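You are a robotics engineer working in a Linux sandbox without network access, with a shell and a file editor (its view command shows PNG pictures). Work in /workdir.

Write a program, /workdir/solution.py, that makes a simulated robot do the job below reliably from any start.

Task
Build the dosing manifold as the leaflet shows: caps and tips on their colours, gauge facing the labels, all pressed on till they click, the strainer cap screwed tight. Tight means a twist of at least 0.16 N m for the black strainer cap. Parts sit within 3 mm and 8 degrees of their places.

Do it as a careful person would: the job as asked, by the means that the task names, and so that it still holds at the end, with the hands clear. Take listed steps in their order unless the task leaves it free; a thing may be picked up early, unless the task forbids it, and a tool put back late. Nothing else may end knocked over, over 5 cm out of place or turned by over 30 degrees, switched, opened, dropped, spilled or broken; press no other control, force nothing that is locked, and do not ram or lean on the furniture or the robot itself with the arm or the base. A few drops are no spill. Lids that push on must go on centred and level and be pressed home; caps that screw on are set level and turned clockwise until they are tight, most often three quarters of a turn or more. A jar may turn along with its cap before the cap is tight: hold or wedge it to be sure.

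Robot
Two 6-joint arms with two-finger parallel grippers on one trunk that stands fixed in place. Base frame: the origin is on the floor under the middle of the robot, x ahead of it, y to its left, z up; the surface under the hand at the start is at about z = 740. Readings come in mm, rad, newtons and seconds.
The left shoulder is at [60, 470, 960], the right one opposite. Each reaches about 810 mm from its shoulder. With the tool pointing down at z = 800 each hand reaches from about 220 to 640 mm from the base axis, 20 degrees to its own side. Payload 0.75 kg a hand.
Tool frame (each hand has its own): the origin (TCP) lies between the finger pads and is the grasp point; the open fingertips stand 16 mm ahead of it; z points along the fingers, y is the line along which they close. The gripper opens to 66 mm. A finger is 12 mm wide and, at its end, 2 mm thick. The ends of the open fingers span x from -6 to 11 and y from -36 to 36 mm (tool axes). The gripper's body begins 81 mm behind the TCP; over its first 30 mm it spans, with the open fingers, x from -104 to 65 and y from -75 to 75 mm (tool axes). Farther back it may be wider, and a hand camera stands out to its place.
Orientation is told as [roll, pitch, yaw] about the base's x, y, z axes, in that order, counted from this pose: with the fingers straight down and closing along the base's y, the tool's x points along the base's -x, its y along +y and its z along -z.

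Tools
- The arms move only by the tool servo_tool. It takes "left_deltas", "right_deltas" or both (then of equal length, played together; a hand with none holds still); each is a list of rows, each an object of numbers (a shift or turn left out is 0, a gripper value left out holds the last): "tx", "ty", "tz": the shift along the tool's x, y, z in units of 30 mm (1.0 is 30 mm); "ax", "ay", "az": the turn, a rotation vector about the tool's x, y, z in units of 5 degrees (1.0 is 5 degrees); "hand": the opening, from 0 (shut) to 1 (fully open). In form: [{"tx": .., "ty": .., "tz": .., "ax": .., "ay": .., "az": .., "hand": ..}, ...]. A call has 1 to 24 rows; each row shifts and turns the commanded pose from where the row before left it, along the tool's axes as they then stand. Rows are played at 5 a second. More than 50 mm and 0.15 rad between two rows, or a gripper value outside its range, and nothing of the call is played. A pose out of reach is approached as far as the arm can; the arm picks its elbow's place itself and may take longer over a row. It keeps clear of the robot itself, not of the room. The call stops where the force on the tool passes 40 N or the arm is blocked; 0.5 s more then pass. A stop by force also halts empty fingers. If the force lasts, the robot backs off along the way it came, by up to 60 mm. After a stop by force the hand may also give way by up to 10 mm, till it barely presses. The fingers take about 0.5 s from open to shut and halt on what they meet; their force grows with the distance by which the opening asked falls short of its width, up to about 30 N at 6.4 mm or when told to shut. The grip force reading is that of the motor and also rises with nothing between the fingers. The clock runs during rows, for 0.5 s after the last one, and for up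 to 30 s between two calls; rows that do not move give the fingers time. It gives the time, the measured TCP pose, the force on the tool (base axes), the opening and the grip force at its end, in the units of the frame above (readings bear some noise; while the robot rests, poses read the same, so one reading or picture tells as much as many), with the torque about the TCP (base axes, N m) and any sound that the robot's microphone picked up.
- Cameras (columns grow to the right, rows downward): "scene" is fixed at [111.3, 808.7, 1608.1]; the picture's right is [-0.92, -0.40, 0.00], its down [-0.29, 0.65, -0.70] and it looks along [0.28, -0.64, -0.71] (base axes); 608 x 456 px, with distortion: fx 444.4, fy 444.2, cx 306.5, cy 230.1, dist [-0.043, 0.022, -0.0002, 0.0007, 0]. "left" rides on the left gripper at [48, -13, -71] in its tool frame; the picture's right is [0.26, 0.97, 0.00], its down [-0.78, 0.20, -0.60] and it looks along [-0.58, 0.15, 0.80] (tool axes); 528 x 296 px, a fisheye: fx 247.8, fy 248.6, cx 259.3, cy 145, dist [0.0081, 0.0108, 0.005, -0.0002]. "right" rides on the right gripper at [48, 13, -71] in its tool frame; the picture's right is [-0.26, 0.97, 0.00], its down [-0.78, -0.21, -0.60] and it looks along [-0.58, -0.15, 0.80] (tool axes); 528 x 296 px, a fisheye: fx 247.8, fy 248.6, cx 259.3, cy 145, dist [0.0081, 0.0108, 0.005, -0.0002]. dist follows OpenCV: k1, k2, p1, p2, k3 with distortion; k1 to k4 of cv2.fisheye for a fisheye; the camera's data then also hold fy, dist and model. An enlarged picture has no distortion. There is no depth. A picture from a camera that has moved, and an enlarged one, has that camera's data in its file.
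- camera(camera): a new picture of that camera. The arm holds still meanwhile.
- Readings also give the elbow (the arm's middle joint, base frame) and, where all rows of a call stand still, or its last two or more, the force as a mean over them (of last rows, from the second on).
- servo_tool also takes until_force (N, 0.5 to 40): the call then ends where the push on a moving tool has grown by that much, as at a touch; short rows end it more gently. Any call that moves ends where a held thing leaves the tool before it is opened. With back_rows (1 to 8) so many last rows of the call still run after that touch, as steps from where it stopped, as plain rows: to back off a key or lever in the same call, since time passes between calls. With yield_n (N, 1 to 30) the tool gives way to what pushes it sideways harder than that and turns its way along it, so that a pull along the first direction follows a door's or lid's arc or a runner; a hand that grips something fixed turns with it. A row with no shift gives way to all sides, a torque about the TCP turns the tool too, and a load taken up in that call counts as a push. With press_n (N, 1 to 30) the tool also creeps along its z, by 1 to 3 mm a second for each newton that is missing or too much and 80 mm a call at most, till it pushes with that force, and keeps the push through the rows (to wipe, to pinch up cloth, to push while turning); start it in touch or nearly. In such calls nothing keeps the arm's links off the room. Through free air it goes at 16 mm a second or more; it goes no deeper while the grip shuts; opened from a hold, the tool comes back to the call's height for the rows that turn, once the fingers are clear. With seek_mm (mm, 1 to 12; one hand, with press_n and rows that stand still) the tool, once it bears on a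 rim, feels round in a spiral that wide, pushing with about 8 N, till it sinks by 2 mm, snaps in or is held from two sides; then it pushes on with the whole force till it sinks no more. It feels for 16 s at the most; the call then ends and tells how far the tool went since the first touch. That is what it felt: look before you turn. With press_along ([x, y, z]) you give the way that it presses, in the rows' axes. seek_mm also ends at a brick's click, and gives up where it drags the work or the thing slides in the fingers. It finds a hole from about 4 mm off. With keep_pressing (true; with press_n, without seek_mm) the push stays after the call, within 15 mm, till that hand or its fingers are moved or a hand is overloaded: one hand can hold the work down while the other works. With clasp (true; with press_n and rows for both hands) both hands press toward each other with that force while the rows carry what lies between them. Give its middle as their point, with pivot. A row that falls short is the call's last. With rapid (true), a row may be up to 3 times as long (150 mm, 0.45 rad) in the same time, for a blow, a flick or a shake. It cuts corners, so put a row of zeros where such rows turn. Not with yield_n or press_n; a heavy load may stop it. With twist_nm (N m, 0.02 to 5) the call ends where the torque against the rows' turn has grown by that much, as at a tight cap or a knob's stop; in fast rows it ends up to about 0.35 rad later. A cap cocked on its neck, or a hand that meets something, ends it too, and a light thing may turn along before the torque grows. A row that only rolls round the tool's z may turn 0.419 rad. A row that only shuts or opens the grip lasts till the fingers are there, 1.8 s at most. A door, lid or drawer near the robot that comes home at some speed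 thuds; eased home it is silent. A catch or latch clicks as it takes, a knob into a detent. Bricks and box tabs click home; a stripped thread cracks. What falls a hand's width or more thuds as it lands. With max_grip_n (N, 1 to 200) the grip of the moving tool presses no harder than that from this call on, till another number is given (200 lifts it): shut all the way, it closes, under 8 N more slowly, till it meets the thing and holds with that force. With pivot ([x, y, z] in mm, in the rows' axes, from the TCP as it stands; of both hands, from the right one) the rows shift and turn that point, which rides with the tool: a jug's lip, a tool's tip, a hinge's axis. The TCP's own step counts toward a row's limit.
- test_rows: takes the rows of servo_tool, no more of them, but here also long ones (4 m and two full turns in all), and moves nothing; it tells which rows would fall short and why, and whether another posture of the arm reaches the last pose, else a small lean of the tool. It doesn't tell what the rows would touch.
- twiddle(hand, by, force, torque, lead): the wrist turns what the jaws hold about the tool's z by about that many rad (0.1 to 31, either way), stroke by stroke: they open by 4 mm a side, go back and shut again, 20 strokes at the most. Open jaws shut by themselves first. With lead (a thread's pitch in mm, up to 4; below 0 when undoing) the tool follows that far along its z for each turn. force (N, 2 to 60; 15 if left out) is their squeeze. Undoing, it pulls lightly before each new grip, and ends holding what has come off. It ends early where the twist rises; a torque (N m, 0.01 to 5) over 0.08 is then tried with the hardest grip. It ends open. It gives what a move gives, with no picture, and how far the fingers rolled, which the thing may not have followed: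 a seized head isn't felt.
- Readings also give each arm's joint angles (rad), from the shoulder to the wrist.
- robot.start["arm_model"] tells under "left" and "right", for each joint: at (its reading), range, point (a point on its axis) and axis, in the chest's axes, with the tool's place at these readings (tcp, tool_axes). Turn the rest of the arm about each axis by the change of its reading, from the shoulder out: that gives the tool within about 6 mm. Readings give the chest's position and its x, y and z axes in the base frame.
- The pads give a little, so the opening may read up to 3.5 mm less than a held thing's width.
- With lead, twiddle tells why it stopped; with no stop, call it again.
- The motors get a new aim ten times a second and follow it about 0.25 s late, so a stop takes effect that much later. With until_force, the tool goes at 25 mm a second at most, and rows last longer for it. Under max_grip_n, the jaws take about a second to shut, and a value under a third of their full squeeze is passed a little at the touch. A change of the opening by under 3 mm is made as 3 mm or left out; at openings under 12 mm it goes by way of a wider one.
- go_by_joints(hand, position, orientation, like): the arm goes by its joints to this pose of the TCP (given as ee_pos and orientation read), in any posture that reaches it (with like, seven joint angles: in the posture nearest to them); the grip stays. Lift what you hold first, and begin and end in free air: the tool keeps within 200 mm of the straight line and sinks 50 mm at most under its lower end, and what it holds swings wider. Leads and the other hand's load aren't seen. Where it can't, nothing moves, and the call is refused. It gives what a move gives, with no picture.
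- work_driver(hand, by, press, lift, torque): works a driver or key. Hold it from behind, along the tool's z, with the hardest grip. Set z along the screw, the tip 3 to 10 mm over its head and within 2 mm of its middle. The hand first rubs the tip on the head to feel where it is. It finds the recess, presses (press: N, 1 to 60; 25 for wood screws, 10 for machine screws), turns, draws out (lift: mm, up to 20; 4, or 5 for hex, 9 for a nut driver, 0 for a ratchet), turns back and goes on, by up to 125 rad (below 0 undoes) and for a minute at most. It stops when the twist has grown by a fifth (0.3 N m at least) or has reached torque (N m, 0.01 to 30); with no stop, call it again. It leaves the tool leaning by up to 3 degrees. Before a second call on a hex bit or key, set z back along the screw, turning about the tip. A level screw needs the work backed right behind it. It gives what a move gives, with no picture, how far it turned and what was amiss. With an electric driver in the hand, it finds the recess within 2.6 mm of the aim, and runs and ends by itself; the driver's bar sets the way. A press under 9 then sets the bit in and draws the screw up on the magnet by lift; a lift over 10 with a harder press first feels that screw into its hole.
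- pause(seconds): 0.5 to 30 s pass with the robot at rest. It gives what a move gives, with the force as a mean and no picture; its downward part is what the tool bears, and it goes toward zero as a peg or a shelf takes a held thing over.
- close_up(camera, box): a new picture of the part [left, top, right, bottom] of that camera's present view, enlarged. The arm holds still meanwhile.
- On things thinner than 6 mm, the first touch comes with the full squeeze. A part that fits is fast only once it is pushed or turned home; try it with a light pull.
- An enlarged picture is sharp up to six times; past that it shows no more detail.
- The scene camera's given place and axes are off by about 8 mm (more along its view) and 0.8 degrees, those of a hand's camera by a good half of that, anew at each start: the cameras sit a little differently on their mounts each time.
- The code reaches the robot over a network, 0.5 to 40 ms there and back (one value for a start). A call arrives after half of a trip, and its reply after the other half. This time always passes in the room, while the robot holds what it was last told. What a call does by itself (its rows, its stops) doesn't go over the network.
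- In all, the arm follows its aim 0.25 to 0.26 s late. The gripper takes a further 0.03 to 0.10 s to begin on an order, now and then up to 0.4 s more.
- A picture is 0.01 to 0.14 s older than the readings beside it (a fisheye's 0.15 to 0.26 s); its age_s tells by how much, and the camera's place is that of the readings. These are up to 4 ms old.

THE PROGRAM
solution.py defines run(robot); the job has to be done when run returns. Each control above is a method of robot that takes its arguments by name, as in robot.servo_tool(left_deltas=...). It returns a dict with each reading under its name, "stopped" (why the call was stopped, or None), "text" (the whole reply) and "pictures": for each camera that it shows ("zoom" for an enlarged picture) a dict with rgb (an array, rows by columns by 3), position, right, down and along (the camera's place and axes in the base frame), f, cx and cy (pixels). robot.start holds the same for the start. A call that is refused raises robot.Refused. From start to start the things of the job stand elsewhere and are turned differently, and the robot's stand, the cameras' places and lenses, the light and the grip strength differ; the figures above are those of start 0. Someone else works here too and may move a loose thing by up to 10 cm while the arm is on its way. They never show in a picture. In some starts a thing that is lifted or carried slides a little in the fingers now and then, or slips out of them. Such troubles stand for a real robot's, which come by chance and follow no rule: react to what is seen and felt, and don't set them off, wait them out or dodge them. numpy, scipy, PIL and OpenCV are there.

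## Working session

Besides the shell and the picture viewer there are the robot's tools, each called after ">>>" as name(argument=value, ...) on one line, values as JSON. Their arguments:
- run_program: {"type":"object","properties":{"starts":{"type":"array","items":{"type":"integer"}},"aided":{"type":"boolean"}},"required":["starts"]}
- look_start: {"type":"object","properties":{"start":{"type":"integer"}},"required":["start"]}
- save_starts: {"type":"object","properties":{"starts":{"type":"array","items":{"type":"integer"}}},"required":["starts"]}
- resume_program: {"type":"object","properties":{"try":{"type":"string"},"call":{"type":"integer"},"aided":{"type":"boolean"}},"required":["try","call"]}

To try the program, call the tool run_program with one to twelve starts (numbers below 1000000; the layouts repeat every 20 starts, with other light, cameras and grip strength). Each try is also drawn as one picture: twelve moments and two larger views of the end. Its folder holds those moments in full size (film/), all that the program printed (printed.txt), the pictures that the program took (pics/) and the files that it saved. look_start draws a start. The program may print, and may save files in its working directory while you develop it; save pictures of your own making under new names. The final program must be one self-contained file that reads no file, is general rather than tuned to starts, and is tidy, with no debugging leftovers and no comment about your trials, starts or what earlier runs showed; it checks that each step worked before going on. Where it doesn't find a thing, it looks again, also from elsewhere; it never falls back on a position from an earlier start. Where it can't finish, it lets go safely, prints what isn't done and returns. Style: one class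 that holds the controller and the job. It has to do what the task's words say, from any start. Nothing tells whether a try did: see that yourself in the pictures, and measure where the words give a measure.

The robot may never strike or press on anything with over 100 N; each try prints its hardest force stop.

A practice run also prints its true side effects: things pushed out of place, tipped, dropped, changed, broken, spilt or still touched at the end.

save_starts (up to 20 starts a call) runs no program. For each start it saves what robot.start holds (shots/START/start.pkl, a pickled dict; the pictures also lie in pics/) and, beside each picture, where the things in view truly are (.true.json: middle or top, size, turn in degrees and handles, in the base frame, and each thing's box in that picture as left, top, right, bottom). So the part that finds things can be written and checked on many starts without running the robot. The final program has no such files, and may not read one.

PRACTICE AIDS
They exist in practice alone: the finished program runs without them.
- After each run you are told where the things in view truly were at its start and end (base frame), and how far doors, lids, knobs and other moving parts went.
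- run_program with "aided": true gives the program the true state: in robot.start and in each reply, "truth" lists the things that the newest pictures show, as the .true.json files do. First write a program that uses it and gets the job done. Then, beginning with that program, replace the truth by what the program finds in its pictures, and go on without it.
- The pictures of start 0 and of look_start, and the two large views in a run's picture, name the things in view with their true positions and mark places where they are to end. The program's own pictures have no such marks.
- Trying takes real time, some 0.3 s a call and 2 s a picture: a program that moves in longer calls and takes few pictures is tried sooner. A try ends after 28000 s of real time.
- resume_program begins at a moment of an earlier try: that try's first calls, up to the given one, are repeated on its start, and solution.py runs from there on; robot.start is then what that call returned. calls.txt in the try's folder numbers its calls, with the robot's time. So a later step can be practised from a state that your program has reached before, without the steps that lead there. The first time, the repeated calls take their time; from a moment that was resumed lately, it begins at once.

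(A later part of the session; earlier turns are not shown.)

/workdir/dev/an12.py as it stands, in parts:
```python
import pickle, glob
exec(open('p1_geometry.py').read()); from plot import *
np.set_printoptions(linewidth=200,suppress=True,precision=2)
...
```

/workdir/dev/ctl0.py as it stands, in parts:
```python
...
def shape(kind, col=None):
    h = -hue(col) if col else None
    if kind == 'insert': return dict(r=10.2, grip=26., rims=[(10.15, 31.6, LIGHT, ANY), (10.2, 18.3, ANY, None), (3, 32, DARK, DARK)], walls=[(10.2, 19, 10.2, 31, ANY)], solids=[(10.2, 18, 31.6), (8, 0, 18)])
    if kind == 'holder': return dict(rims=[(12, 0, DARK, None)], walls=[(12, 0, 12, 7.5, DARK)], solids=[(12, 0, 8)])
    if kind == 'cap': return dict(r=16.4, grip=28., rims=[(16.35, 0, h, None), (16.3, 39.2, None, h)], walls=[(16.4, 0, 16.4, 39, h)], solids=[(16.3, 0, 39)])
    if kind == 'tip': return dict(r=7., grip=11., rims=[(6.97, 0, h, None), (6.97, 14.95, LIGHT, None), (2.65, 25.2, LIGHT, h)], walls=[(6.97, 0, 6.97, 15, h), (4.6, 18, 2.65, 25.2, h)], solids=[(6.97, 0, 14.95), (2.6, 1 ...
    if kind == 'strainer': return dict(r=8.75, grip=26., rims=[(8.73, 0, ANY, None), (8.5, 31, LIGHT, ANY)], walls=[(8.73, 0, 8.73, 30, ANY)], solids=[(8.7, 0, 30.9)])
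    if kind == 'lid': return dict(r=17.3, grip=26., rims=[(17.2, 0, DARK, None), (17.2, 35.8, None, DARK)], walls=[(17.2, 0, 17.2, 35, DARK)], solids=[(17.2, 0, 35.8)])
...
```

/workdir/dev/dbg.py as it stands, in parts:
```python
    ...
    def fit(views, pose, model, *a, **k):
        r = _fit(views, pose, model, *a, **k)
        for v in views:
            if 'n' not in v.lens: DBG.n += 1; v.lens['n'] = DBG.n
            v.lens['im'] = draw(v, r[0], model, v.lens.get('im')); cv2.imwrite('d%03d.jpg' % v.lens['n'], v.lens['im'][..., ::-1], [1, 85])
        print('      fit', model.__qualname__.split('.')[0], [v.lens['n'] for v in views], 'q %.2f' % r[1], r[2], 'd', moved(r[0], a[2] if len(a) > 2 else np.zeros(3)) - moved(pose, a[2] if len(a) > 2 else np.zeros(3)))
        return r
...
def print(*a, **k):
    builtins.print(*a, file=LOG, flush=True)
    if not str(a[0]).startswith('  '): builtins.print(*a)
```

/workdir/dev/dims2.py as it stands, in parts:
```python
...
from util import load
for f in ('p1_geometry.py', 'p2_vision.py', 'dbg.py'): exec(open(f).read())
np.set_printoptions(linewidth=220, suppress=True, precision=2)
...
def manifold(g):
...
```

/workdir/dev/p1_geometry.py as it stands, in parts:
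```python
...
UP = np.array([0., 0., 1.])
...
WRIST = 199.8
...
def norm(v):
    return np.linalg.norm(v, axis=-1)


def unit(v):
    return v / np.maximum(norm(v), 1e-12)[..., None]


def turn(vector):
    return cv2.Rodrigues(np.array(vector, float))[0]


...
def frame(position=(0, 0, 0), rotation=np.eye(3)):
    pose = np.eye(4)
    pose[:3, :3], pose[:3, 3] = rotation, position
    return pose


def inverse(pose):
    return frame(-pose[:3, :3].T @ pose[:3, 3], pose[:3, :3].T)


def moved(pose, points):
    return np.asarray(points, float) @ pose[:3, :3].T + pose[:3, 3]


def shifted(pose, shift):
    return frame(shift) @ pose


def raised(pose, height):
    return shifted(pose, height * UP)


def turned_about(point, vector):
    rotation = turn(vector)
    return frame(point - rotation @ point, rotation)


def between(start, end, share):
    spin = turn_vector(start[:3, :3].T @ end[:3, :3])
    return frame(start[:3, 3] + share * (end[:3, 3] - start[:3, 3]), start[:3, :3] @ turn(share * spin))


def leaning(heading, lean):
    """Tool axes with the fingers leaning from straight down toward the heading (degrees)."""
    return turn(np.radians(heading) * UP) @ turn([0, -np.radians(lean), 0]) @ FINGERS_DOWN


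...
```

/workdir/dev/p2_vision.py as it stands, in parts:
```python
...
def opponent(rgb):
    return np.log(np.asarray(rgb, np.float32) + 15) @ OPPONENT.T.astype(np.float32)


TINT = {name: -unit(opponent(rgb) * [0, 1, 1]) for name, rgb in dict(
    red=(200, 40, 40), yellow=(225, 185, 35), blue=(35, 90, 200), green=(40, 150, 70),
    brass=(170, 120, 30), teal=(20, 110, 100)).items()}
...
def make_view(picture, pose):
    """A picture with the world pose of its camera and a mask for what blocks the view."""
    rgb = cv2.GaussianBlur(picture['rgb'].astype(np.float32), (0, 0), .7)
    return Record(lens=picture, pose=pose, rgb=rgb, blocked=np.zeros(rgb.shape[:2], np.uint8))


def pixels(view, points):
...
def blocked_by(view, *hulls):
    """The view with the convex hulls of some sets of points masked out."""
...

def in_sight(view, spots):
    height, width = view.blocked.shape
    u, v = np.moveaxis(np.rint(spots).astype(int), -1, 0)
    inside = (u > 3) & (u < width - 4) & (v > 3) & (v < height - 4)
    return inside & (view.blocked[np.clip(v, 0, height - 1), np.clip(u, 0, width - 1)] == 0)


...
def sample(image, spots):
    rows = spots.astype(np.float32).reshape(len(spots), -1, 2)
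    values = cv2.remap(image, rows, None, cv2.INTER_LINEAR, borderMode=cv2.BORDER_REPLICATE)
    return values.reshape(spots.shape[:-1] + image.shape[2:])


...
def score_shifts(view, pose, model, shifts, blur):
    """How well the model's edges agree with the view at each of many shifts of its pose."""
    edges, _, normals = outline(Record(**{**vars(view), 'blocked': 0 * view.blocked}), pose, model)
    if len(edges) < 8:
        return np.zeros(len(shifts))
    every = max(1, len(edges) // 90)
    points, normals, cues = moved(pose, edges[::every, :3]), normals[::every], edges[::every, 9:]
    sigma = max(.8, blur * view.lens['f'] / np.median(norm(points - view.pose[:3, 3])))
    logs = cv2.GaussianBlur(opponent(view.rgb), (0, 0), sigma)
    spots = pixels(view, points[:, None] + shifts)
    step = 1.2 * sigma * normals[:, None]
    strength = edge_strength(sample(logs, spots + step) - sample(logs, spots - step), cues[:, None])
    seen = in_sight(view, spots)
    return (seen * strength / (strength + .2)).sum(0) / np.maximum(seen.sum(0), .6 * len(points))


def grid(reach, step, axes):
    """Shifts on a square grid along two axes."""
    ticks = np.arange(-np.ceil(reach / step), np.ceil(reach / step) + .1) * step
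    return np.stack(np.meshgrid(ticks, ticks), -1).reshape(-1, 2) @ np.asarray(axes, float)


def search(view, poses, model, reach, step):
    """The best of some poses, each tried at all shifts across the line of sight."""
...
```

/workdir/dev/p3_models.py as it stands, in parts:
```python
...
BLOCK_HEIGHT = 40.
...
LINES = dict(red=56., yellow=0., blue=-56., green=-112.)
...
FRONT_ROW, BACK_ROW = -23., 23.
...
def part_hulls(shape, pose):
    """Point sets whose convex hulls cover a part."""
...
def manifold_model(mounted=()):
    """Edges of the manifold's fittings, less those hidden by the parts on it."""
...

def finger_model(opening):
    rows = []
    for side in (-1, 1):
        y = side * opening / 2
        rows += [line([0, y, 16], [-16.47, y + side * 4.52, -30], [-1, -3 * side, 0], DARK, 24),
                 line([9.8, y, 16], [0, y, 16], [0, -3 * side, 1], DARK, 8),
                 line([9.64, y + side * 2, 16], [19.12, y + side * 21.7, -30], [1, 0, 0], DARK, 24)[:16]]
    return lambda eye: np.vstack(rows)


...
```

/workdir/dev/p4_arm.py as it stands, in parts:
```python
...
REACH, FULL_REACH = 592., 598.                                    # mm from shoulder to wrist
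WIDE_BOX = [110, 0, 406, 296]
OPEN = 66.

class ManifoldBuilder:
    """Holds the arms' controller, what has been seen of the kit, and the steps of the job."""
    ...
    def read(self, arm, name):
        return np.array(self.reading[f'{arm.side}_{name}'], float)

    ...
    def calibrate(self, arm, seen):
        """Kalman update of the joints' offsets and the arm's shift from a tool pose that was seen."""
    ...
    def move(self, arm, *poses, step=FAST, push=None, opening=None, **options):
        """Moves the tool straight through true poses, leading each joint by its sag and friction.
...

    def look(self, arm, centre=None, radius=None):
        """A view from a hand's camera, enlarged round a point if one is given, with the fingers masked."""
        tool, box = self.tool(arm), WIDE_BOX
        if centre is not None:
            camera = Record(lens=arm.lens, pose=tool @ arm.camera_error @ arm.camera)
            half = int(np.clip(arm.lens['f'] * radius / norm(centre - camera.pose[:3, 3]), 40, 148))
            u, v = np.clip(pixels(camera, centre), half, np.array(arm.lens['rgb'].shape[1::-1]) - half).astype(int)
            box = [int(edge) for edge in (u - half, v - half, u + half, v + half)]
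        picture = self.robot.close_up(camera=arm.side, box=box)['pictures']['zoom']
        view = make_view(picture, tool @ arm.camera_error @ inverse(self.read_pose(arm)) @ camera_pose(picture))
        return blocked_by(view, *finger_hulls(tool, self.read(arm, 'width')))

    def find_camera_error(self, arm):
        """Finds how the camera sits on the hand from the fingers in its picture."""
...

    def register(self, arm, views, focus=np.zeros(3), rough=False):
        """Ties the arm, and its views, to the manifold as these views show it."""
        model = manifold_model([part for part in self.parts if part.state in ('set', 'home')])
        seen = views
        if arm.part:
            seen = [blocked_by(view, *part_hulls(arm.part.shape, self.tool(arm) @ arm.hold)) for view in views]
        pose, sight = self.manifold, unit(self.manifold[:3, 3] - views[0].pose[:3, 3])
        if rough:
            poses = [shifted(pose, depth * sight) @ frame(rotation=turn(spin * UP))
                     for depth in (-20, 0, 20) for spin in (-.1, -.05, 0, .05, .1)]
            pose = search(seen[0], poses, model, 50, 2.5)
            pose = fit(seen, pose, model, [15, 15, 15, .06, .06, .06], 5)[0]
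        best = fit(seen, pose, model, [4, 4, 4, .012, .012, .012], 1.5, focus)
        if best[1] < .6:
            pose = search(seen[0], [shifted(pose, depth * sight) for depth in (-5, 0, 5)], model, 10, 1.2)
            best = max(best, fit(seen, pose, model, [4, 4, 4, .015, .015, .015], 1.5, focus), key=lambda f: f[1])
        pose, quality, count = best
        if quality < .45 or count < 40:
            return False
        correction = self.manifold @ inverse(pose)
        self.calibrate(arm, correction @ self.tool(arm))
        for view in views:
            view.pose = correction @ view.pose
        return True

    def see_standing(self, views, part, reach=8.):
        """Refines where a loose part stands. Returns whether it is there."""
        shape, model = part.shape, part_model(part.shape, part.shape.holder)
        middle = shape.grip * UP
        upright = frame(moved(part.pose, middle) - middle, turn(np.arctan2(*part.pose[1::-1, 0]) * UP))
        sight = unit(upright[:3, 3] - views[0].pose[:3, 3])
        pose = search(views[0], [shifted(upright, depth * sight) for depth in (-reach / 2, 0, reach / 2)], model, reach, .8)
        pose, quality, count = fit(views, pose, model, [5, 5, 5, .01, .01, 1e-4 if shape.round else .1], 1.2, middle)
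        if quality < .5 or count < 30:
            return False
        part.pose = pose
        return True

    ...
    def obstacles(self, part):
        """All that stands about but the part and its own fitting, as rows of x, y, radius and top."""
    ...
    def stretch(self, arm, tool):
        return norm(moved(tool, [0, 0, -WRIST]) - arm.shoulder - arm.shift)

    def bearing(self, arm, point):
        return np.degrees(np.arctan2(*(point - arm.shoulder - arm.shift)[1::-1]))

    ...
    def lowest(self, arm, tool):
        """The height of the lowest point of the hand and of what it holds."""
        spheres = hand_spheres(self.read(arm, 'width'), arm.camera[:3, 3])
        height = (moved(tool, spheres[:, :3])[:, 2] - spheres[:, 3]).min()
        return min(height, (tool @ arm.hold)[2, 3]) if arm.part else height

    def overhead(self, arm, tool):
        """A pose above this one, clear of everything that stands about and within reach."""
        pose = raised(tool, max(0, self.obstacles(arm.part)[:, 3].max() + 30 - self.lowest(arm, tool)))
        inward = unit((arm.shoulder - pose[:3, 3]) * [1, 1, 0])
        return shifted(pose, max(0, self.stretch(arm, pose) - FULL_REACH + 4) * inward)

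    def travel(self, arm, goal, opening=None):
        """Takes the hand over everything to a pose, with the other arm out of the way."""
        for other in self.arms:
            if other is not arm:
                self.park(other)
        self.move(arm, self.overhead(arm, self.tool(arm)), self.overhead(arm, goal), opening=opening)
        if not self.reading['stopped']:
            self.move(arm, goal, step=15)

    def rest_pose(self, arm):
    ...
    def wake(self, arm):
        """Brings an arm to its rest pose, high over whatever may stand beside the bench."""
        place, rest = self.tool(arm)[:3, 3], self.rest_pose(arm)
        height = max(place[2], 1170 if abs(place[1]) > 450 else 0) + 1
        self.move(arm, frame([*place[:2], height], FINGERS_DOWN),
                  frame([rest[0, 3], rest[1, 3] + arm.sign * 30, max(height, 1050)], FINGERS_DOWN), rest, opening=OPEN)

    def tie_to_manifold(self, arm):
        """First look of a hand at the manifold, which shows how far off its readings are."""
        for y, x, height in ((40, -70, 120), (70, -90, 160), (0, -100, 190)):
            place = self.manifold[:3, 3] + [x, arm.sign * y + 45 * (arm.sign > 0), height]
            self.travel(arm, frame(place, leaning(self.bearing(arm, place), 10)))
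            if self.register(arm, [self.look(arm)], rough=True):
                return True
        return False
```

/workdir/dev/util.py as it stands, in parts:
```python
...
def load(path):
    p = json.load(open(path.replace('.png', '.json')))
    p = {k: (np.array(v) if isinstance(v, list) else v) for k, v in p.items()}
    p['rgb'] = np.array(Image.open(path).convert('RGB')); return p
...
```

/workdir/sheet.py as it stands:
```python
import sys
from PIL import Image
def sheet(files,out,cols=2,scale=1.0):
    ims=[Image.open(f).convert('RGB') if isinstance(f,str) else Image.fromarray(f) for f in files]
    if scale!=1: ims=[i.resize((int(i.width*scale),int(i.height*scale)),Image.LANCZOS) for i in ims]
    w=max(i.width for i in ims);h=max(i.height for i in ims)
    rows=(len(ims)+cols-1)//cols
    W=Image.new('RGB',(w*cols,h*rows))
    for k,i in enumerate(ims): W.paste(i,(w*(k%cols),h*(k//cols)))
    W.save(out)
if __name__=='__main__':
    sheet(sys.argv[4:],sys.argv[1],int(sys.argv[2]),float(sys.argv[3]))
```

```bash
cd /workdir; python3 - <<'EOF'
import pickle, sys
from sheet import sheet
out=pickle.load(open('runs/020_start1/out.pkl','rb'))
ims=[]
for o in out:
    ims+=[p['rgb'] for p in (o[4][0],*o[4][2:])]; print([(p['rgb'].shape,round(p['f'])) for p in o[4]])
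sheet(ims,'/tmp/a.png',4,.8)
EOF
```

```text
[((296, 528, 3), 248), ((528, 528, 3), 337), ((528, 528, 3), 433), ((528, 528, 3), 630), ((528, 528, 3), 429)]
[((296, 528, 3), 248), ((528, 528, 3), 337), ((528, 528, 3), 433), ((528, 528, 3), 630), ((528, 528, 3), 429)]
```

View /tmp/a.png

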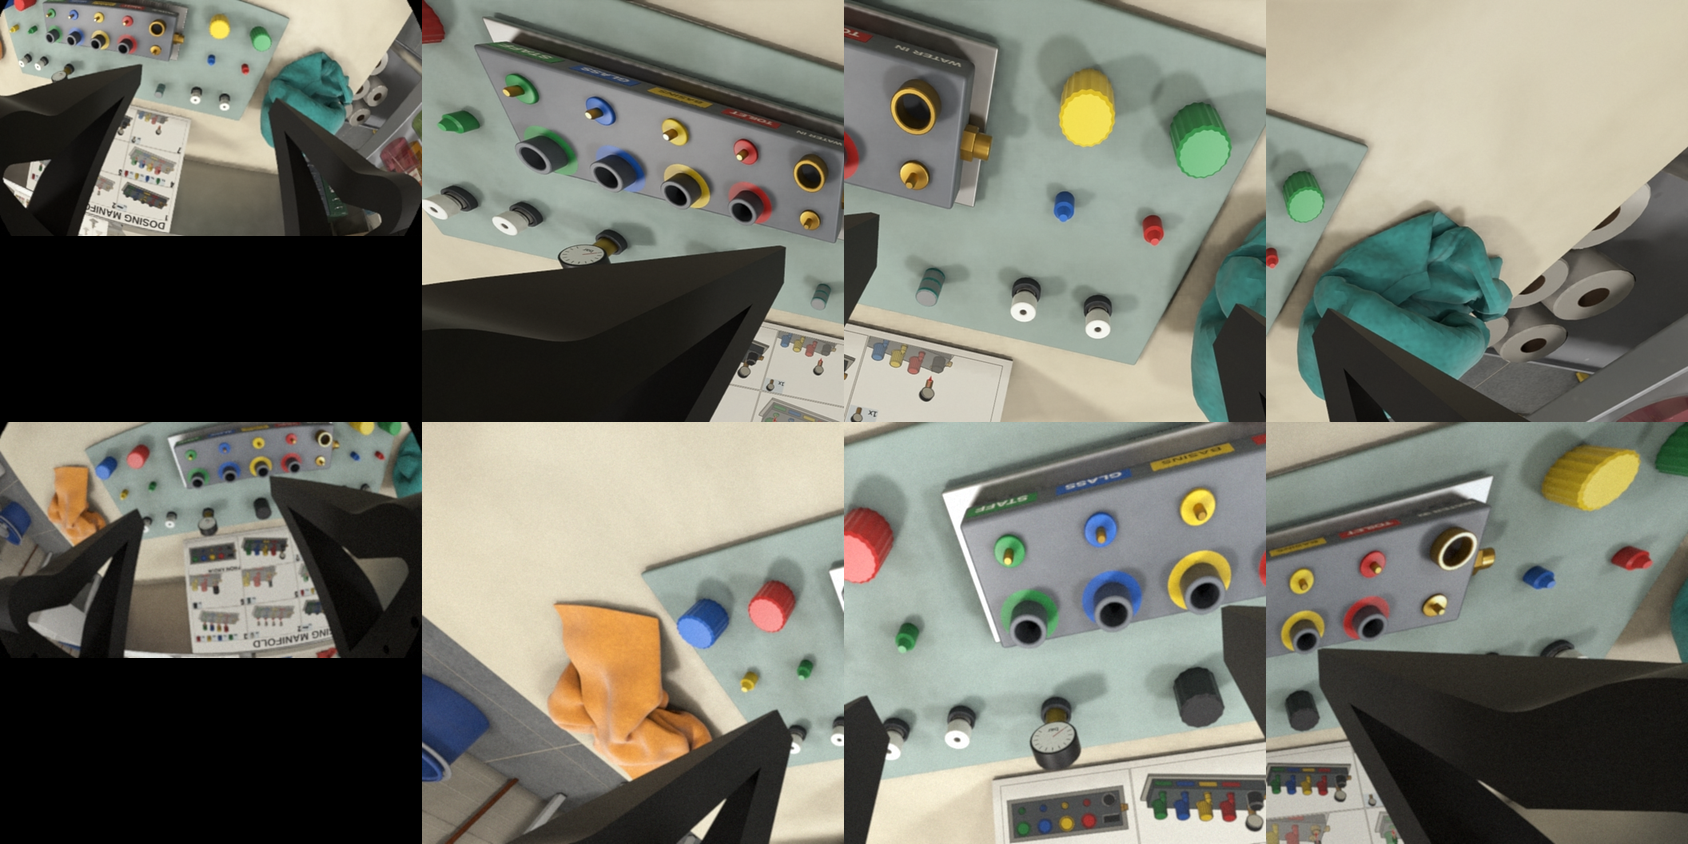

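```bash
cd /workdir/dev; python3 - <<'EOF'
s=open('p2_vision.py').read()
s=s.replace("return Record(lens=picture, pose=pose, rgb=rgb, blocked=np.zeros(rgb.shape[:2], np.uint8))","return Record(lens=picture, pose=pose, rgb=rgb, blocked=np.zeros(rgb.shape[:2], np.uint8), blurred={})")
s=s.replace('''    sigma = max(.8, blur * view.lens['f'] / np.median(norm(points - view.pose[:3, 3])))
    logs = cv2.GaussianBlur(opponent(view.rgb), (0, 0), sigma)
    spots = pixels(view, points[:, None] + shifts)
''','''    sigma = max(.8, round(2 * blur * view.lens['f'] / np.median(norm(points - view.pose[:3, 3]))) / 2)
    if sigma not in view.blurred:
        view.blurred[sigma] = cv2.GaussianBlur(opponent(view.rgb), (0, 0), sigma)
    logs, spots = view.blurred[sigma], pixels(view, points[:, None] + shifts)
''')
s=s.rstrip('\n')+'''


def sweep(view, rests, model, count):
    """The likeliest poses of a model anywhere in the view, given its ways to rest at the origin."""
    shifts, found = grid(18, 2, np.eye(2, 3)), []
    cells = grid(900, 38, np.eye(2, 3)) + [*view.pose[:2, 3], 0]
    for rest in rests:
        for cell in cells[in_sight(view, pixels(view, cells + rest[:3, 3]), -25)]:
            scores = score_shifts(view, shifted(rest, cell), model, shifts, 1.1)
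            found.append((scores.max(), shifted(rest, cell + shifts[scores.argmax()])))
    return [pose for _, pose in sorted(found, key=lambda entry: -entry[0])[:count]]


def likeness(rgb, tint):
    """How much colours are of a tint, from 0 to 1."""
    chroma = opponent(rgb)[..., 1:]
    along = -chroma @ tint[1:]
    return np.clip(along / .5, 0, 1) * np.clip((along / (norm(chroma) + 1e-6) - .85) / .1, 0, 1)


'''
s=s.replace('''def in_sight(view, spots):''','''def in_sight(view, spots, margin=4):''')
s=s.replace("inside = (u > 3) & (u < width - 4) & (v > 3) & (v < height - 4)","inside = (u >= margin) & (u < width - margin) & (v >= margin) & (v < height - margin)")
open('p2_vision.py','w').write(s)
s=open('p3_models.py').read()
s=s.replace('''def finger_model''','''def spot_manifold(view, height):
    """A rough pose of the manifold from the pattern of its coloured rings, or None."""
    ground = grid(450, 3, np.eye(2, 3)) + [*view.pose[:2, 3], height]
    size = int(np.sqrt(len(ground)))
    spots = pixels(view, ground).reshape(size, size, 2)
    rgb, seen = sample(view.rgb, spots), in_sight(view, spots)
    maps = {colour: np.sqrt(np.minimum(cv2.GaussianBlur(likeness(rgb, TINT[colour]) * seen, (0, 0), 3) / .25, 1))
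            for colour in LINES}
    best = (.5, None)
    for spin in np.radians(np.arange(0, 360, 4)):
        rotation = turn(spin * UP)
        scores = np.mean([np.roll(maps[colour], np.rint(rotation @ [x, y, 0] / -3).astype(int)[1::-1], (0, 1))
                          for colour, y in LINES.items() for x in (FRONT_ROW, BACK_ROW)], 0)
        if scores.max() > best[0]:
            best = (scores.max(), frame(ground[scores.argmax()], rotation))
    return best[1]


def fit_manifold(views, pose, mounted, focus, rough):
    """The manifold's pose in some views from a guess, or None."""
    model, sight = manifold_model(mounted), unit(pose[:3, 3] - views[0].pose[:3, 3])
    if rough:
        poses = [shifted(pose, depth * sight) @ frame(rotation=turn(spin * UP))
                 for depth in (-20, 0, 20) for spin in (-.1, -.05, 0, .05, .1)]
        pose = search(views[0], poses, model, 50, 2.5)
        pose = fit(views, pose, model, [15, 15, 15, .06, .06, .06], 5)[0]
        pose = fit(views, pose, model, [8, 8, 8, .04, .04, .04], 2.5)[0]
    best = fit(views, pose, model, [4, 4, 4, .012, .012, .012], 1.5, focus)
    if best[1] < .6:
        pose = search(views[0], [shifted(pose, depth * sight) for depth in (-5, 0, 5)], model, 10, 1.2)
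        best = max(best, fit(views, pose, model, [4, 4, 4, .015, .015, .015], 1.5, focus), key=lambda f: f[1])
    return best[0] if best[1] > .45 and best[2] > 40 else None


def finger_model''')
open('p3_models.py','w').write(s)
s=open('p4_arm.py').read()
a=s.index("    def register("); b=s.index("    def see_standing")
s=s[:a]+'''    def register(self, arm, views, focus=np.zeros(3), rough=False):
        """Ties the arm, and its views, to the manifold as these views show it."""
        seen = views
        if arm.part:
            seen = [blocked_by(view, *part_hulls(arm.part.shape, self.tool(arm) @ arm.hold)) for view in views]
        pose = fit_manifold(seen, self.manifold, [part for part in self.parts if part.state in ('set', 'home')],
                            focus, rough)
        if pose is None:
            return False
        correction = self.manifold @ inverse(pose)
        self.calibrate(arm, correction @ self.tool(arm))
        for view in views:
            view.pose = correction @ view.pose
        return True

'''+s[b:]
a=s.index("    def tie_to_manifold")
s=s[:a]+'''    def vantage(self, arm, point, distance):
        """A tool pose from which the camera sees a point in the gap between the fingers, or None."""
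        camera = arm.camera_error @ arm.camera
        target = moved(camera, distance * unit(np.array([0, -.25, 1])))
        for share in np.linspace(.2, 1.6, 8):
            axes = leaning(min(share, 1) * self.bearing(arm, point), 12 * share ** 2)
            tool = frame(point - axes @ target, axes)
            if 270 < self.stretch(arm, tool) < REACH:
                return tool
        return None

    def look_over(self, arm, point, distance=330.):
        """Takes the open hand to where it overlooks a point. Returns whether it got there."""
        tool = self.vantage(arm, np.array(point, float), distance)
        return tool is not None and self.travel(arm, tool, OPEN)

    def find_manifold(self):
        """Finds the manifold, which sets the world frame, and ties both arms to it."""
        for point in LOOKOUTS:
            arm = self.arms[int(point[1] < 0)]
            if self.manifold is None and self.look_over(arm, [*point, BENCH]):
                view = self.look(arm)
                pose = spot_manifold(view, BENCH + BLOCK_HEIGHT)
                pose = None if pose is None else fit_manifold([view], pose, [], np.zeros(3), True)
                if pose is not None:
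                    pose = turned_about(moved(self.tool(arm), -WRIST * UP), np.cross(pose[:3, 2], UP)) @ pose
                    self.manifold = levelled(pose)
                    return all(self.tie_to_manifold(each) for each in sorted(self.arms, key=lambda a: a is not arm))
        return False

    def tie_to_manifold(self, arm):
        """A hand's look at the manifold that shows how far off its readings are."""
        for aside, distance in ((30, 230), (70, 280), (0, 330)):
            point = self.manifold[:3, 3] + [0, arm.sign * aside, 0]
            if self.look_over(arm, point, distance) and self.register(arm, [self.look(arm)], rough=True):
                return True
        return False

'''
s=s.replace('''        self.move(arm, self.overhead(arm, self.tool(arm)), self.overhead(arm, goal), opening=opening)
        if not self.reading['stopped']:
            self.move(arm, goal, step=15)
''','''        above = self.overhead(arm, goal)
        return (self.move(arm, self.overhead(arm, self.tool(arm)), above, opening=opening)
                and (np.allclose(above, goal) or self.move(arm, goal, step=15)))
''')
s=s.replace('''        pose = raised(tool, max(0, self.obstacles(arm.part)[:, 3].max() + 30 - self.lowest(arm, tool)))
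''','''        top = BENCH + 150 if self.manifold is None else self.obstacles(arm.part)[:, 3].max()
        pose = raised(tool, max(0, top + 30 - self.lowest(arm, tool)))
''')
s=s.replace('''    def look(self, arm, centre=None, radius=None):''','''    def look(self, arm, centre=None, radius=None, box=WIDE_BOX):''').replace("        tool, box = self.tool(arm), WIDE_BOX\n","        tool = self.tool(arm)\n")
s=s.replace("WIDE_BOX = [110, 0, 406, 296]\n","WIDE_BOX, GAP_BOX = [110, 0, 406, 296], [172, 0, 348, 176]\nBENCH = 745.\nLOOKOUTS = [(530, -150), (530, -320), (530, 20), (530, 190)]\n")
open('p4_arm.py','w').write(s)
s=open('p1_geometry.py').read()
s=s.replace('''def between(''','''def levelled(pose):
    return frame(pose[:3, 3], turn(np.arctan2(pose[1, 0], pose[0, 0]) * UP))


def between(''')
open('p1_geometry.py','w').write(s)
EOF
cat > x5.py <<'EOF'
def run(robot):
    b = ManifoldBuilder(robot); out = []
    for arm in b.arms: b.wake(arm); b.find_camera_error(arm)
    ok = b.find_manifold(); print(ok, b.manifold[:3, 3], np.degrees(b.manifold[1, 0]), [(a.offsets * 1e3, a.shift) for a in b.arms])
    for point in LOOKOUTS[::-1]:
        arm = b.arms[int(point[1] < 0)]; b.look_over(arm, [*point, BENCH])
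        views = [b.look(arm), b.look(arm, box=GAP_BOX)]; old = b.tool(arm)
        print('  reg', b.register(arm, views), (b.tool(arm) - old)[:3, 3])
        for v in views: v.lens.pop('im', 0); v.blurred.clear()
        out.append(views)
    pickle.dump((b.manifold, out), open('out.pkl', 'wb'))
EOF
./mk.sh p1_geometry.py p2_vision.py p3_models.py p4_arm.py p5_exp.py dbg.py x5.py
```

```text
(no output)
```

>>> run_program(starts=[1,2,4,7,8])

```text
start 1: the program ran to its end; ended at 43 s after 25 calls; force stops 0; side effects: none; picture: runs/021_start1/film.png
truly, at the start (base frame, mm): white venturi insert middle [615.0, 205.0, 766.0], turned -90.0 degrees; white venturi insert middle [615.0, 140.0, 766.0], turned -90.0 degrees; white venturi insert middle [615.0, -270.0, 766.0], turned -90.0 degrees; white venturi insert middle [615.0, -335.0, 766.0], turned -90.0 degrees; steel mesh strainer middle [625.0, 60.0, 766.0], turned -90.0 degrees; red valve cap middle [450.0, -275.0, 770.0], turned -90.0 degrees; red metering tip middle [525.0, 220.0, 763.0], turned -90.0 degrees; yellow valve cap middle [450.0, 145.0, 770.0], turned -90.0 degrees; yellow metering tip middle [525.0, -350.0, 763.0], turned -90.0 degrees; blue valve cap middle [450.0, -350.0, 770.0], turned -90.0 degrees; blue metering tip middle [525.0, 150.0, 763.0], turned -90.0 degrees; green valve cap middle [450.0, 220.0, 770.0], turned -90.0 degrees; green metering tip middle [525.0, -280.0, 763.0], turned -90.0 degrees; black strainer cap middle [625.0, -65.0, 769.0], turned -90.0 degrees; pressure gauge middle [625.0, -185.0, 784.0], turned -90.0 degrees; manifold block middle [490.0, -62.0, 780.0], turned -90.0 degrees
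truly, at the end (base frame, mm): white venturi insert middle [615.0, 205.0, 766.0], turned -90.0 degrees; white venturi insert middle [615.0, 140.0, 766.0], turned -90.0 degrees; white venturi insert middle [615.0, -270.0, 766.0], turned -90.0 degrees; white venturi insert middle [615.0, -335.0, 766.0], turned -90.0 degrees; steel mesh strainer middle [625.0, 60.0, 766.0], turned -90.0 degrees; red valve cap middle [450.0, -275.0, 770.0], turned -90.0 degrees; red metering tip middle [525.0, 220.0, 763.0], turned -90.0 degrees; yellow valve cap middle [450.0, 145.0, 770.0], turned -90.0 degrees; yellow metering tip middle [525.0, -350.0, 763.0], turned -90.0 degrees; blue valve cap middle [450.0, -350.0, 770.0], turned -90.0 degrees; blue metering tip middle [525.0, 150.0, 763.0], turned -90.0 degrees; green valve cap middle [450.0, 220.0, 770.0], turned -90.0 degrees; green metering tip middle [525.0, -280.0, 763.0], turned -90.0 degrees; black strainer cap middle [625.0, -65.0, 769.0], turned -90.0 degrees; pressure gauge middle [625.0, -185.0, 784.0], turned -90.0 degrees; manifold block middle [490.0, -62.0, 780.0], turned -90.0 degrees
True [491.3 -76.8 790.8] -1.6742859316883345 [(array([-16.8,  -1.6,  -8.9,  -5.2, -12.0,  21.2]), array([ 7.2, -4.9, -2.1])), (array([ -0.3,   3.4,   7.7, -50.5,  12.1,  -0.2]), array([-0.7, -0.8,  3.7]))]

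start 2: the program ran to its end; ended at 44 s after 25 calls; force stops 0; side effects: none; picture: runs/021_start2/film.png
truly, at the start (base frame, mm): white venturi insert middle [615.0, 205.0, 766.0], turned -90.0 degrees; white venturi insert middle [615.0, 140.0, 766.0], turned -90.0 degrees; white venturi insert middle [615.0, -270.0, 766.0], turned -90.0 degrees; white venturi insert middle [615.0, -335.0, 766.0], turned -90.0 degrees; steel mesh strainer middle [625.0, 60.0, 766.0], turned -90.0 degrees; red valve cap middle [450.0, -275.0, 770.0], turned -90.0 degrees; red metering tip middle [525.0, 220.0, 763.0], turned -90.0 degrees; yellow valve cap middle [450.0, 145.0, 770.0], turned -90.0 degrees; yellow metering tip middle [525.0, -350.0, 763.0], turned -90.0 degrees; blue valve cap middle [450.0, -350.0, 770.0], turned -90.0 degrees; blue metering tip middle [525.0, 150.0, 763.0], turned -90.0 degrees; green valve cap middle [450.0, 220.0, 770.0], turned -90.0 degrees; green metering tip middle [525.0, -280.0, 763.0], turned -90.0 degrees; black strainer cap middle [625.0, -65.0, 769.0], turned -90.0 degrees; pressure gauge middle [625.0, -185.0, 784.0], turned -90.0 degrees; manifold block middle [490.0, -62.0, 780.0], turned -90.0 degrees
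truly, at the end (base frame, mm): white venturi insert middle [615.0, 205.0, 766.0], turned -90.0 degrees; white venturi insert middle [615.0, 140.0, 766.0], turned -90.0 degrees; white venturi insert middle [615.0, -270.0, 766.0], turned -90.0 degrees; white venturi insert middle [615.0, -335.0, 766.0], turned -90.0 degrees; steel mesh strainer middle [625.0, 60.0, 766.0], turned -90.0 degrees; red valve cap middle [450.0, -275.0, 770.0], turned -90.0 degrees; red metering tip middle [525.0, 220.0, 763.0], turned -90.0 degrees; yellow valve cap middle [450.0, 145.0, 770.0], turned -90.0 degrees; yellow metering tip middle [525.0, -350.0, 763.0], turned -90.0 degrees; blue valve cap middle [450.0, -350.0, 770.0], turned -90.0 degrees; blue metering tip middle [525.0, 150.0, 763.0], turned -90.0 degrees; green valve cap middle [450.0, 220.0, 770.0], turned -90.0 degrees; green metering tip middle [525.0, -280.0, 763.0], turned -90.0 degrees; black strainer cap middle [625.0, -65.0, 769.0], turned -90.0 degrees; pressure gauge middle [625.0, -185.0, 784.0], turned -90.0 degrees; manifold block middle [490.0, -62.0, 780.0], turned -90.0 degrees
True [481.1 -59.9 790.6] 1.1593244265221412 [(array([ 17.4,   0.4,   8.7, -39.5,  13.0, -32.3]), array([-6.6,  2.8,  3.8])), (array([ 0.1,  3.2,  7.3, 20.1, 11.7, -0.2]), array([-0.5, -0.6,  3.7]))]

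start 4: the program ran to its end; ended at 44 s after 25 calls; force stops 0; side effects: none; picture: runs/021_start4/film.png
truly, at the start (base frame, mm): white venturi insert middle [615.0, 205.0, 766.0], turned -90.0 degrees; white venturi insert middle [615.0, 140.0, 766.0], turned -90.0 degrees; white venturi insert middle [615.0, -270.0, 766.0], turned -90.0 degrees; white venturi insert middle [615.0, -335.0, 766.0], turned -90.0 degrees; steel mesh strainer middle [625.0, 60.0, 766.0], turned -90.0 degrees; red valve cap middle [450.0, -275.0, 770.0], turned -90.0 degrees; red metering tip middle [525.0, 220.0, 763.0], turned -90.0 degrees; yellow valve cap middle [450.0, 145.0, 770.0], turned -90.0 degrees; yellow metering tip middle [525.0, -350.0, 763.0], turned -90.0 degrees; blue valve cap middle [450.0, -350.0, 770.0], turned -90.0 degrees; blue metering tip middle [525.0, 150.0, 763.0], turned -90.0 degrees; green valve cap middle [450.0, 220.0, 770.0], turned -90.0 degrees; green metering tip middle [525.0, -280.0, 763.0], turned -90.0 degrees; black strainer cap middle [625.0, -65.0, 769.0], turned -90.0 degrees; pressure gauge middle [625.0, -185.0, 784.0], turned -90.0 degrees; manifold block middle [490.0, -62.0, 780.0], turned -90.0 degrees
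truly, at the end (base frame, mm): white venturi insert middle [615.0, 205.0, 766.0], turned -90.0 degrees; white venturi insert middle [615.0, 140.0, 766.0], turned -90.0 degrees; white venturi insert middle [615.0, -270.0, 766.0], turned -90.0 degrees; white venturi insert middle [615.0, -335.0, 766.0], turned -90.0 degrees; steel mesh strainer middle [625.0, 60.0, 766.0], turned -90.0 degrees; red valve cap middle [450.0, -275.0, 770.0], turned -90.0 degrees; red metering tip middle [525.0, 220.0, 763.0], turned -90.0 degrees; yellow valve cap middle [450.0, 145.0, 770.0], turned -90.0 degrees; yellow metering tip middle [525.0, -350.0, 763.0], turned -90.0 degrees; blue valve cap middle [450.0, -350.0, 770.0], turned -90.0 degrees; blue metering tip middle [525.0, 150.0, 763.0], turned -90.0 degrees; green valve cap middle [450.0, 220.0, 770.0], turned -90.0 degrees; green metering tip middle [525.0, -280.0, 763.0], turned -90.0 degrees; black strainer cap middle [625.0, -65.0, 769.0], turned -90.0 degrees; pressure gauge middle [625.0, -185.0, 784.0], turned -90.0 degrees; manifold block middle [490.0, -62.0, 780.0], turned -90.0 degrees
True [490.6 -62.5 789.7] -2.8148634705650695 [(array([-22.3,   3.1,   3.5, -16.7,   6.7,  76.1]), array([22.8, 14.3,  2.7])), (array([-0.8,  0.8,  0.0, 21.6,  0.9, -1.4]), array([2.1, 0.6, 0.6]))]

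start 7: the program ran to its end; ended at 43 s after 25 calls; force stops 0; side effects: none; picture: runs/021_start7/film.png
truly, at the start (base frame, mm): white venturi insert middle [615.0, 205.0, 766.0], turned -90.0 degrees; white venturi insert middle [615.0, 140.0, 766.0], turned -90.0 degrees; white venturi insert middle [615.0, -270.0, 766.0], turned -90.0 degrees; white venturi insert middle [615.0, -335.0, 766.0], turned -90.0 degrees; steel mesh strainer middle [625.0, 60.0, 766.0], turned -90.0 degrees; red valve cap middle [450.0, -275.0, 770.0], turned -90.0 degrees; red metering tip middle [525.0, 220.0, 763.0], turned -90.0 degrees; yellow valve cap middle [450.0, 145.0, 770.0], turned -90.0 degrees; yellow metering tip middle [525.0, -350.0, 763.0], turned -90.0 degrees; blue valve cap middle [450.0, -350.0, 770.0], turned -90.0 degrees; blue metering tip middle [525.0, 150.0, 763.0], turned -90.0 degrees; green valve cap middle [450.0, 220.0, 770.0], turned -90.0 degrees; green metering tip middle [525.0, -280.0, 763.0], turned -90.0 degrees; black strainer cap middle [625.0, -65.0, 769.0], turned -90.0 degrees; pressure gauge middle [625.0, -185.0, 784.0], turned -90.0 degrees; manifold block middle [490.0, -62.0, 780.0], turned -90.0 degrees
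truly, at the end (base frame, mm): white venturi insert middle [615.0, 205.0, 766.0], turned -90.0 degrees; white venturi insert middle [615.0, 140.0, 766.0], turned -90.0 degrees; white venturi insert middle [615.0, -270.0, 766.0], turned -90.0 degrees; white venturi insert middle [615.0, -335.0, 766.0], turned -90.0 degrees; steel mesh strainer middle [625.0, 60.0, 766.0], turned -90.0 degrees; red valve cap middle [450.0, -275.0, 770.0], turned -90.0 degrees; red metering tip middle [525.0, 220.0, 763.0], turned -90.0 degrees; yellow valve cap middle [450.0, 145.0, 770.0], turned -90.0 degrees; yellow metering tip middle [525.0, -350.0, 763.0], turned -90.0 degrees; blue valve cap middle [450.0, -350.0, 770.0], turned -90.0 degrees; blue metering tip middle [525.0, 150.0, 763.0], turned -90.0 degrees; green valve cap middle [450.0, 220.0, 770.0], turned -90.0 degrees; green metering tip middle [525.0, -280.0, 763.0], turned -90.0 degrees; black strainer cap middle [625.0, -65.0, 769.0], turned -90.0 degrees; pressure gauge middle [625.0, -185.0, 784.0], turned -90.0 degrees; manifold block middle [490.0, -62.0, 780.0], turned -90.0 degrees
True [486.9 -61.6 790.6] 0.050319497331654084 [(array([ 17.0,  -2.9,   0.9, -51.9,   2.6, -24.8]), array([-1.3,  3.3,  1.5])), (array([ 0.3, -0.2, -0.8, 20.0, -1.1,  0.2]), array([ 0.1,  0.4, -0.3]))]

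start 8: the program ran to its end; ended at 44 s after 25 calls; force stops 0; side effects: none; picture: runs/021_start8/film.png
truly, at the start (base frame, mm): white venturi insert middle [615.0, 205.0, 766.0], turned -90.0 degrees; white venturi insert middle [615.0, 140.0, 766.0], turned -90.0 degrees; white venturi insert middle [615.0, -270.0, 766.0], turned -90.0 degrees; white venturi insert middle [615.0, -335.0, 766.0], turned -90.0 degrees; steel mesh strainer middle [625.0, 60.0, 766.0], turned -90.0 degrees; red valve cap middle [450.0, -275.0, 770.0], turned -90.0 degrees; red metering tip middle [525.0, 220.0, 763.0], turned -90.0 degrees; yellow valve cap middle [450.0, 145.0, 770.0], turned -90.0 degrees; yellow metering tip middle [525.0, -350.0, 763.0], turned -90.0 degrees; blue valve cap middle [450.0, -350.0, 770.0], turned -90.0 degrees; blue metering tip middle [525.0, 150.0, 763.0], turned -90.0 degrees; green valve cap middle [450.0, 220.0, 770.0], turned -90.0 degrees; green metering tip middle [525.0, -280.0, 763.0], turned -90.0 degrees; black strainer cap middle [625.0, -65.0, 769.0], turned -90.0 degrees; pressure gauge middle [625.0, -185.0, 784.0], turned -90.0 degrees; manifold block middle [490.0, -62.0, 780.0], turned -90.0 degrees
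truly, at the end (base frame, mm): white venturi insert middle [615.0, 205.0, 766.0], turned -90.0 degrees; white venturi insert middle [615.0, 140.0, 766.0], turned -90.0 degrees; white venturi insert middle [615.0, -270.0, 766.0], turned -90.0 degrees; white venturi insert middle [615.0, -335.0, 766.0], turned -90.0 degrees; steel mesh strainer middle [625.0, 60.0, 766.0], turned -90.0 degrees; red valve cap middle [450.0, -275.0, 770.0], turned -90.0 degrees; red metering tip middle [525.0, 220.0, 763.0], turned -90.0 degrees; yellow valve cap middle [450.0, 145.0, 770.0], turned -90.0 degrees; yellow metering tip middle [525.0, -350.0, 763.0], turned -90.0 degrees; blue valve cap middle [450.0, -350.0, 770.0], turned -90.0 degrees; blue metering tip middle [525.0, 150.0, 763.0], turned -90.0 degrees; green valve cap middle [450.0, 220.0, 770.0], turned -90.0 degrees; green metering tip middle [525.0, -280.0, 763.0], turned -90.0 degrees; black strainer cap middle [625.0, -65.0, 769.0], turned -90.0 degrees; pressure gauge middle [625.0, -185.0, 784.0], turned -90.0 degrees; manifold block middle [490.0, -62.0, 780.0], turned -90.0 degrees
True [494.9 -63.0 791.3] -1.5308654930626804 [(array([-12.1,   2.1,   3.4, -34.8,   7.2,  55.2]), array([20.5, 12.2,  3.5])), (array([ -1.2,  -5.2, -13.9,  18.7, -22.7,  -0.6]), array([ 2.0,  0.8, -7.2]))]
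```

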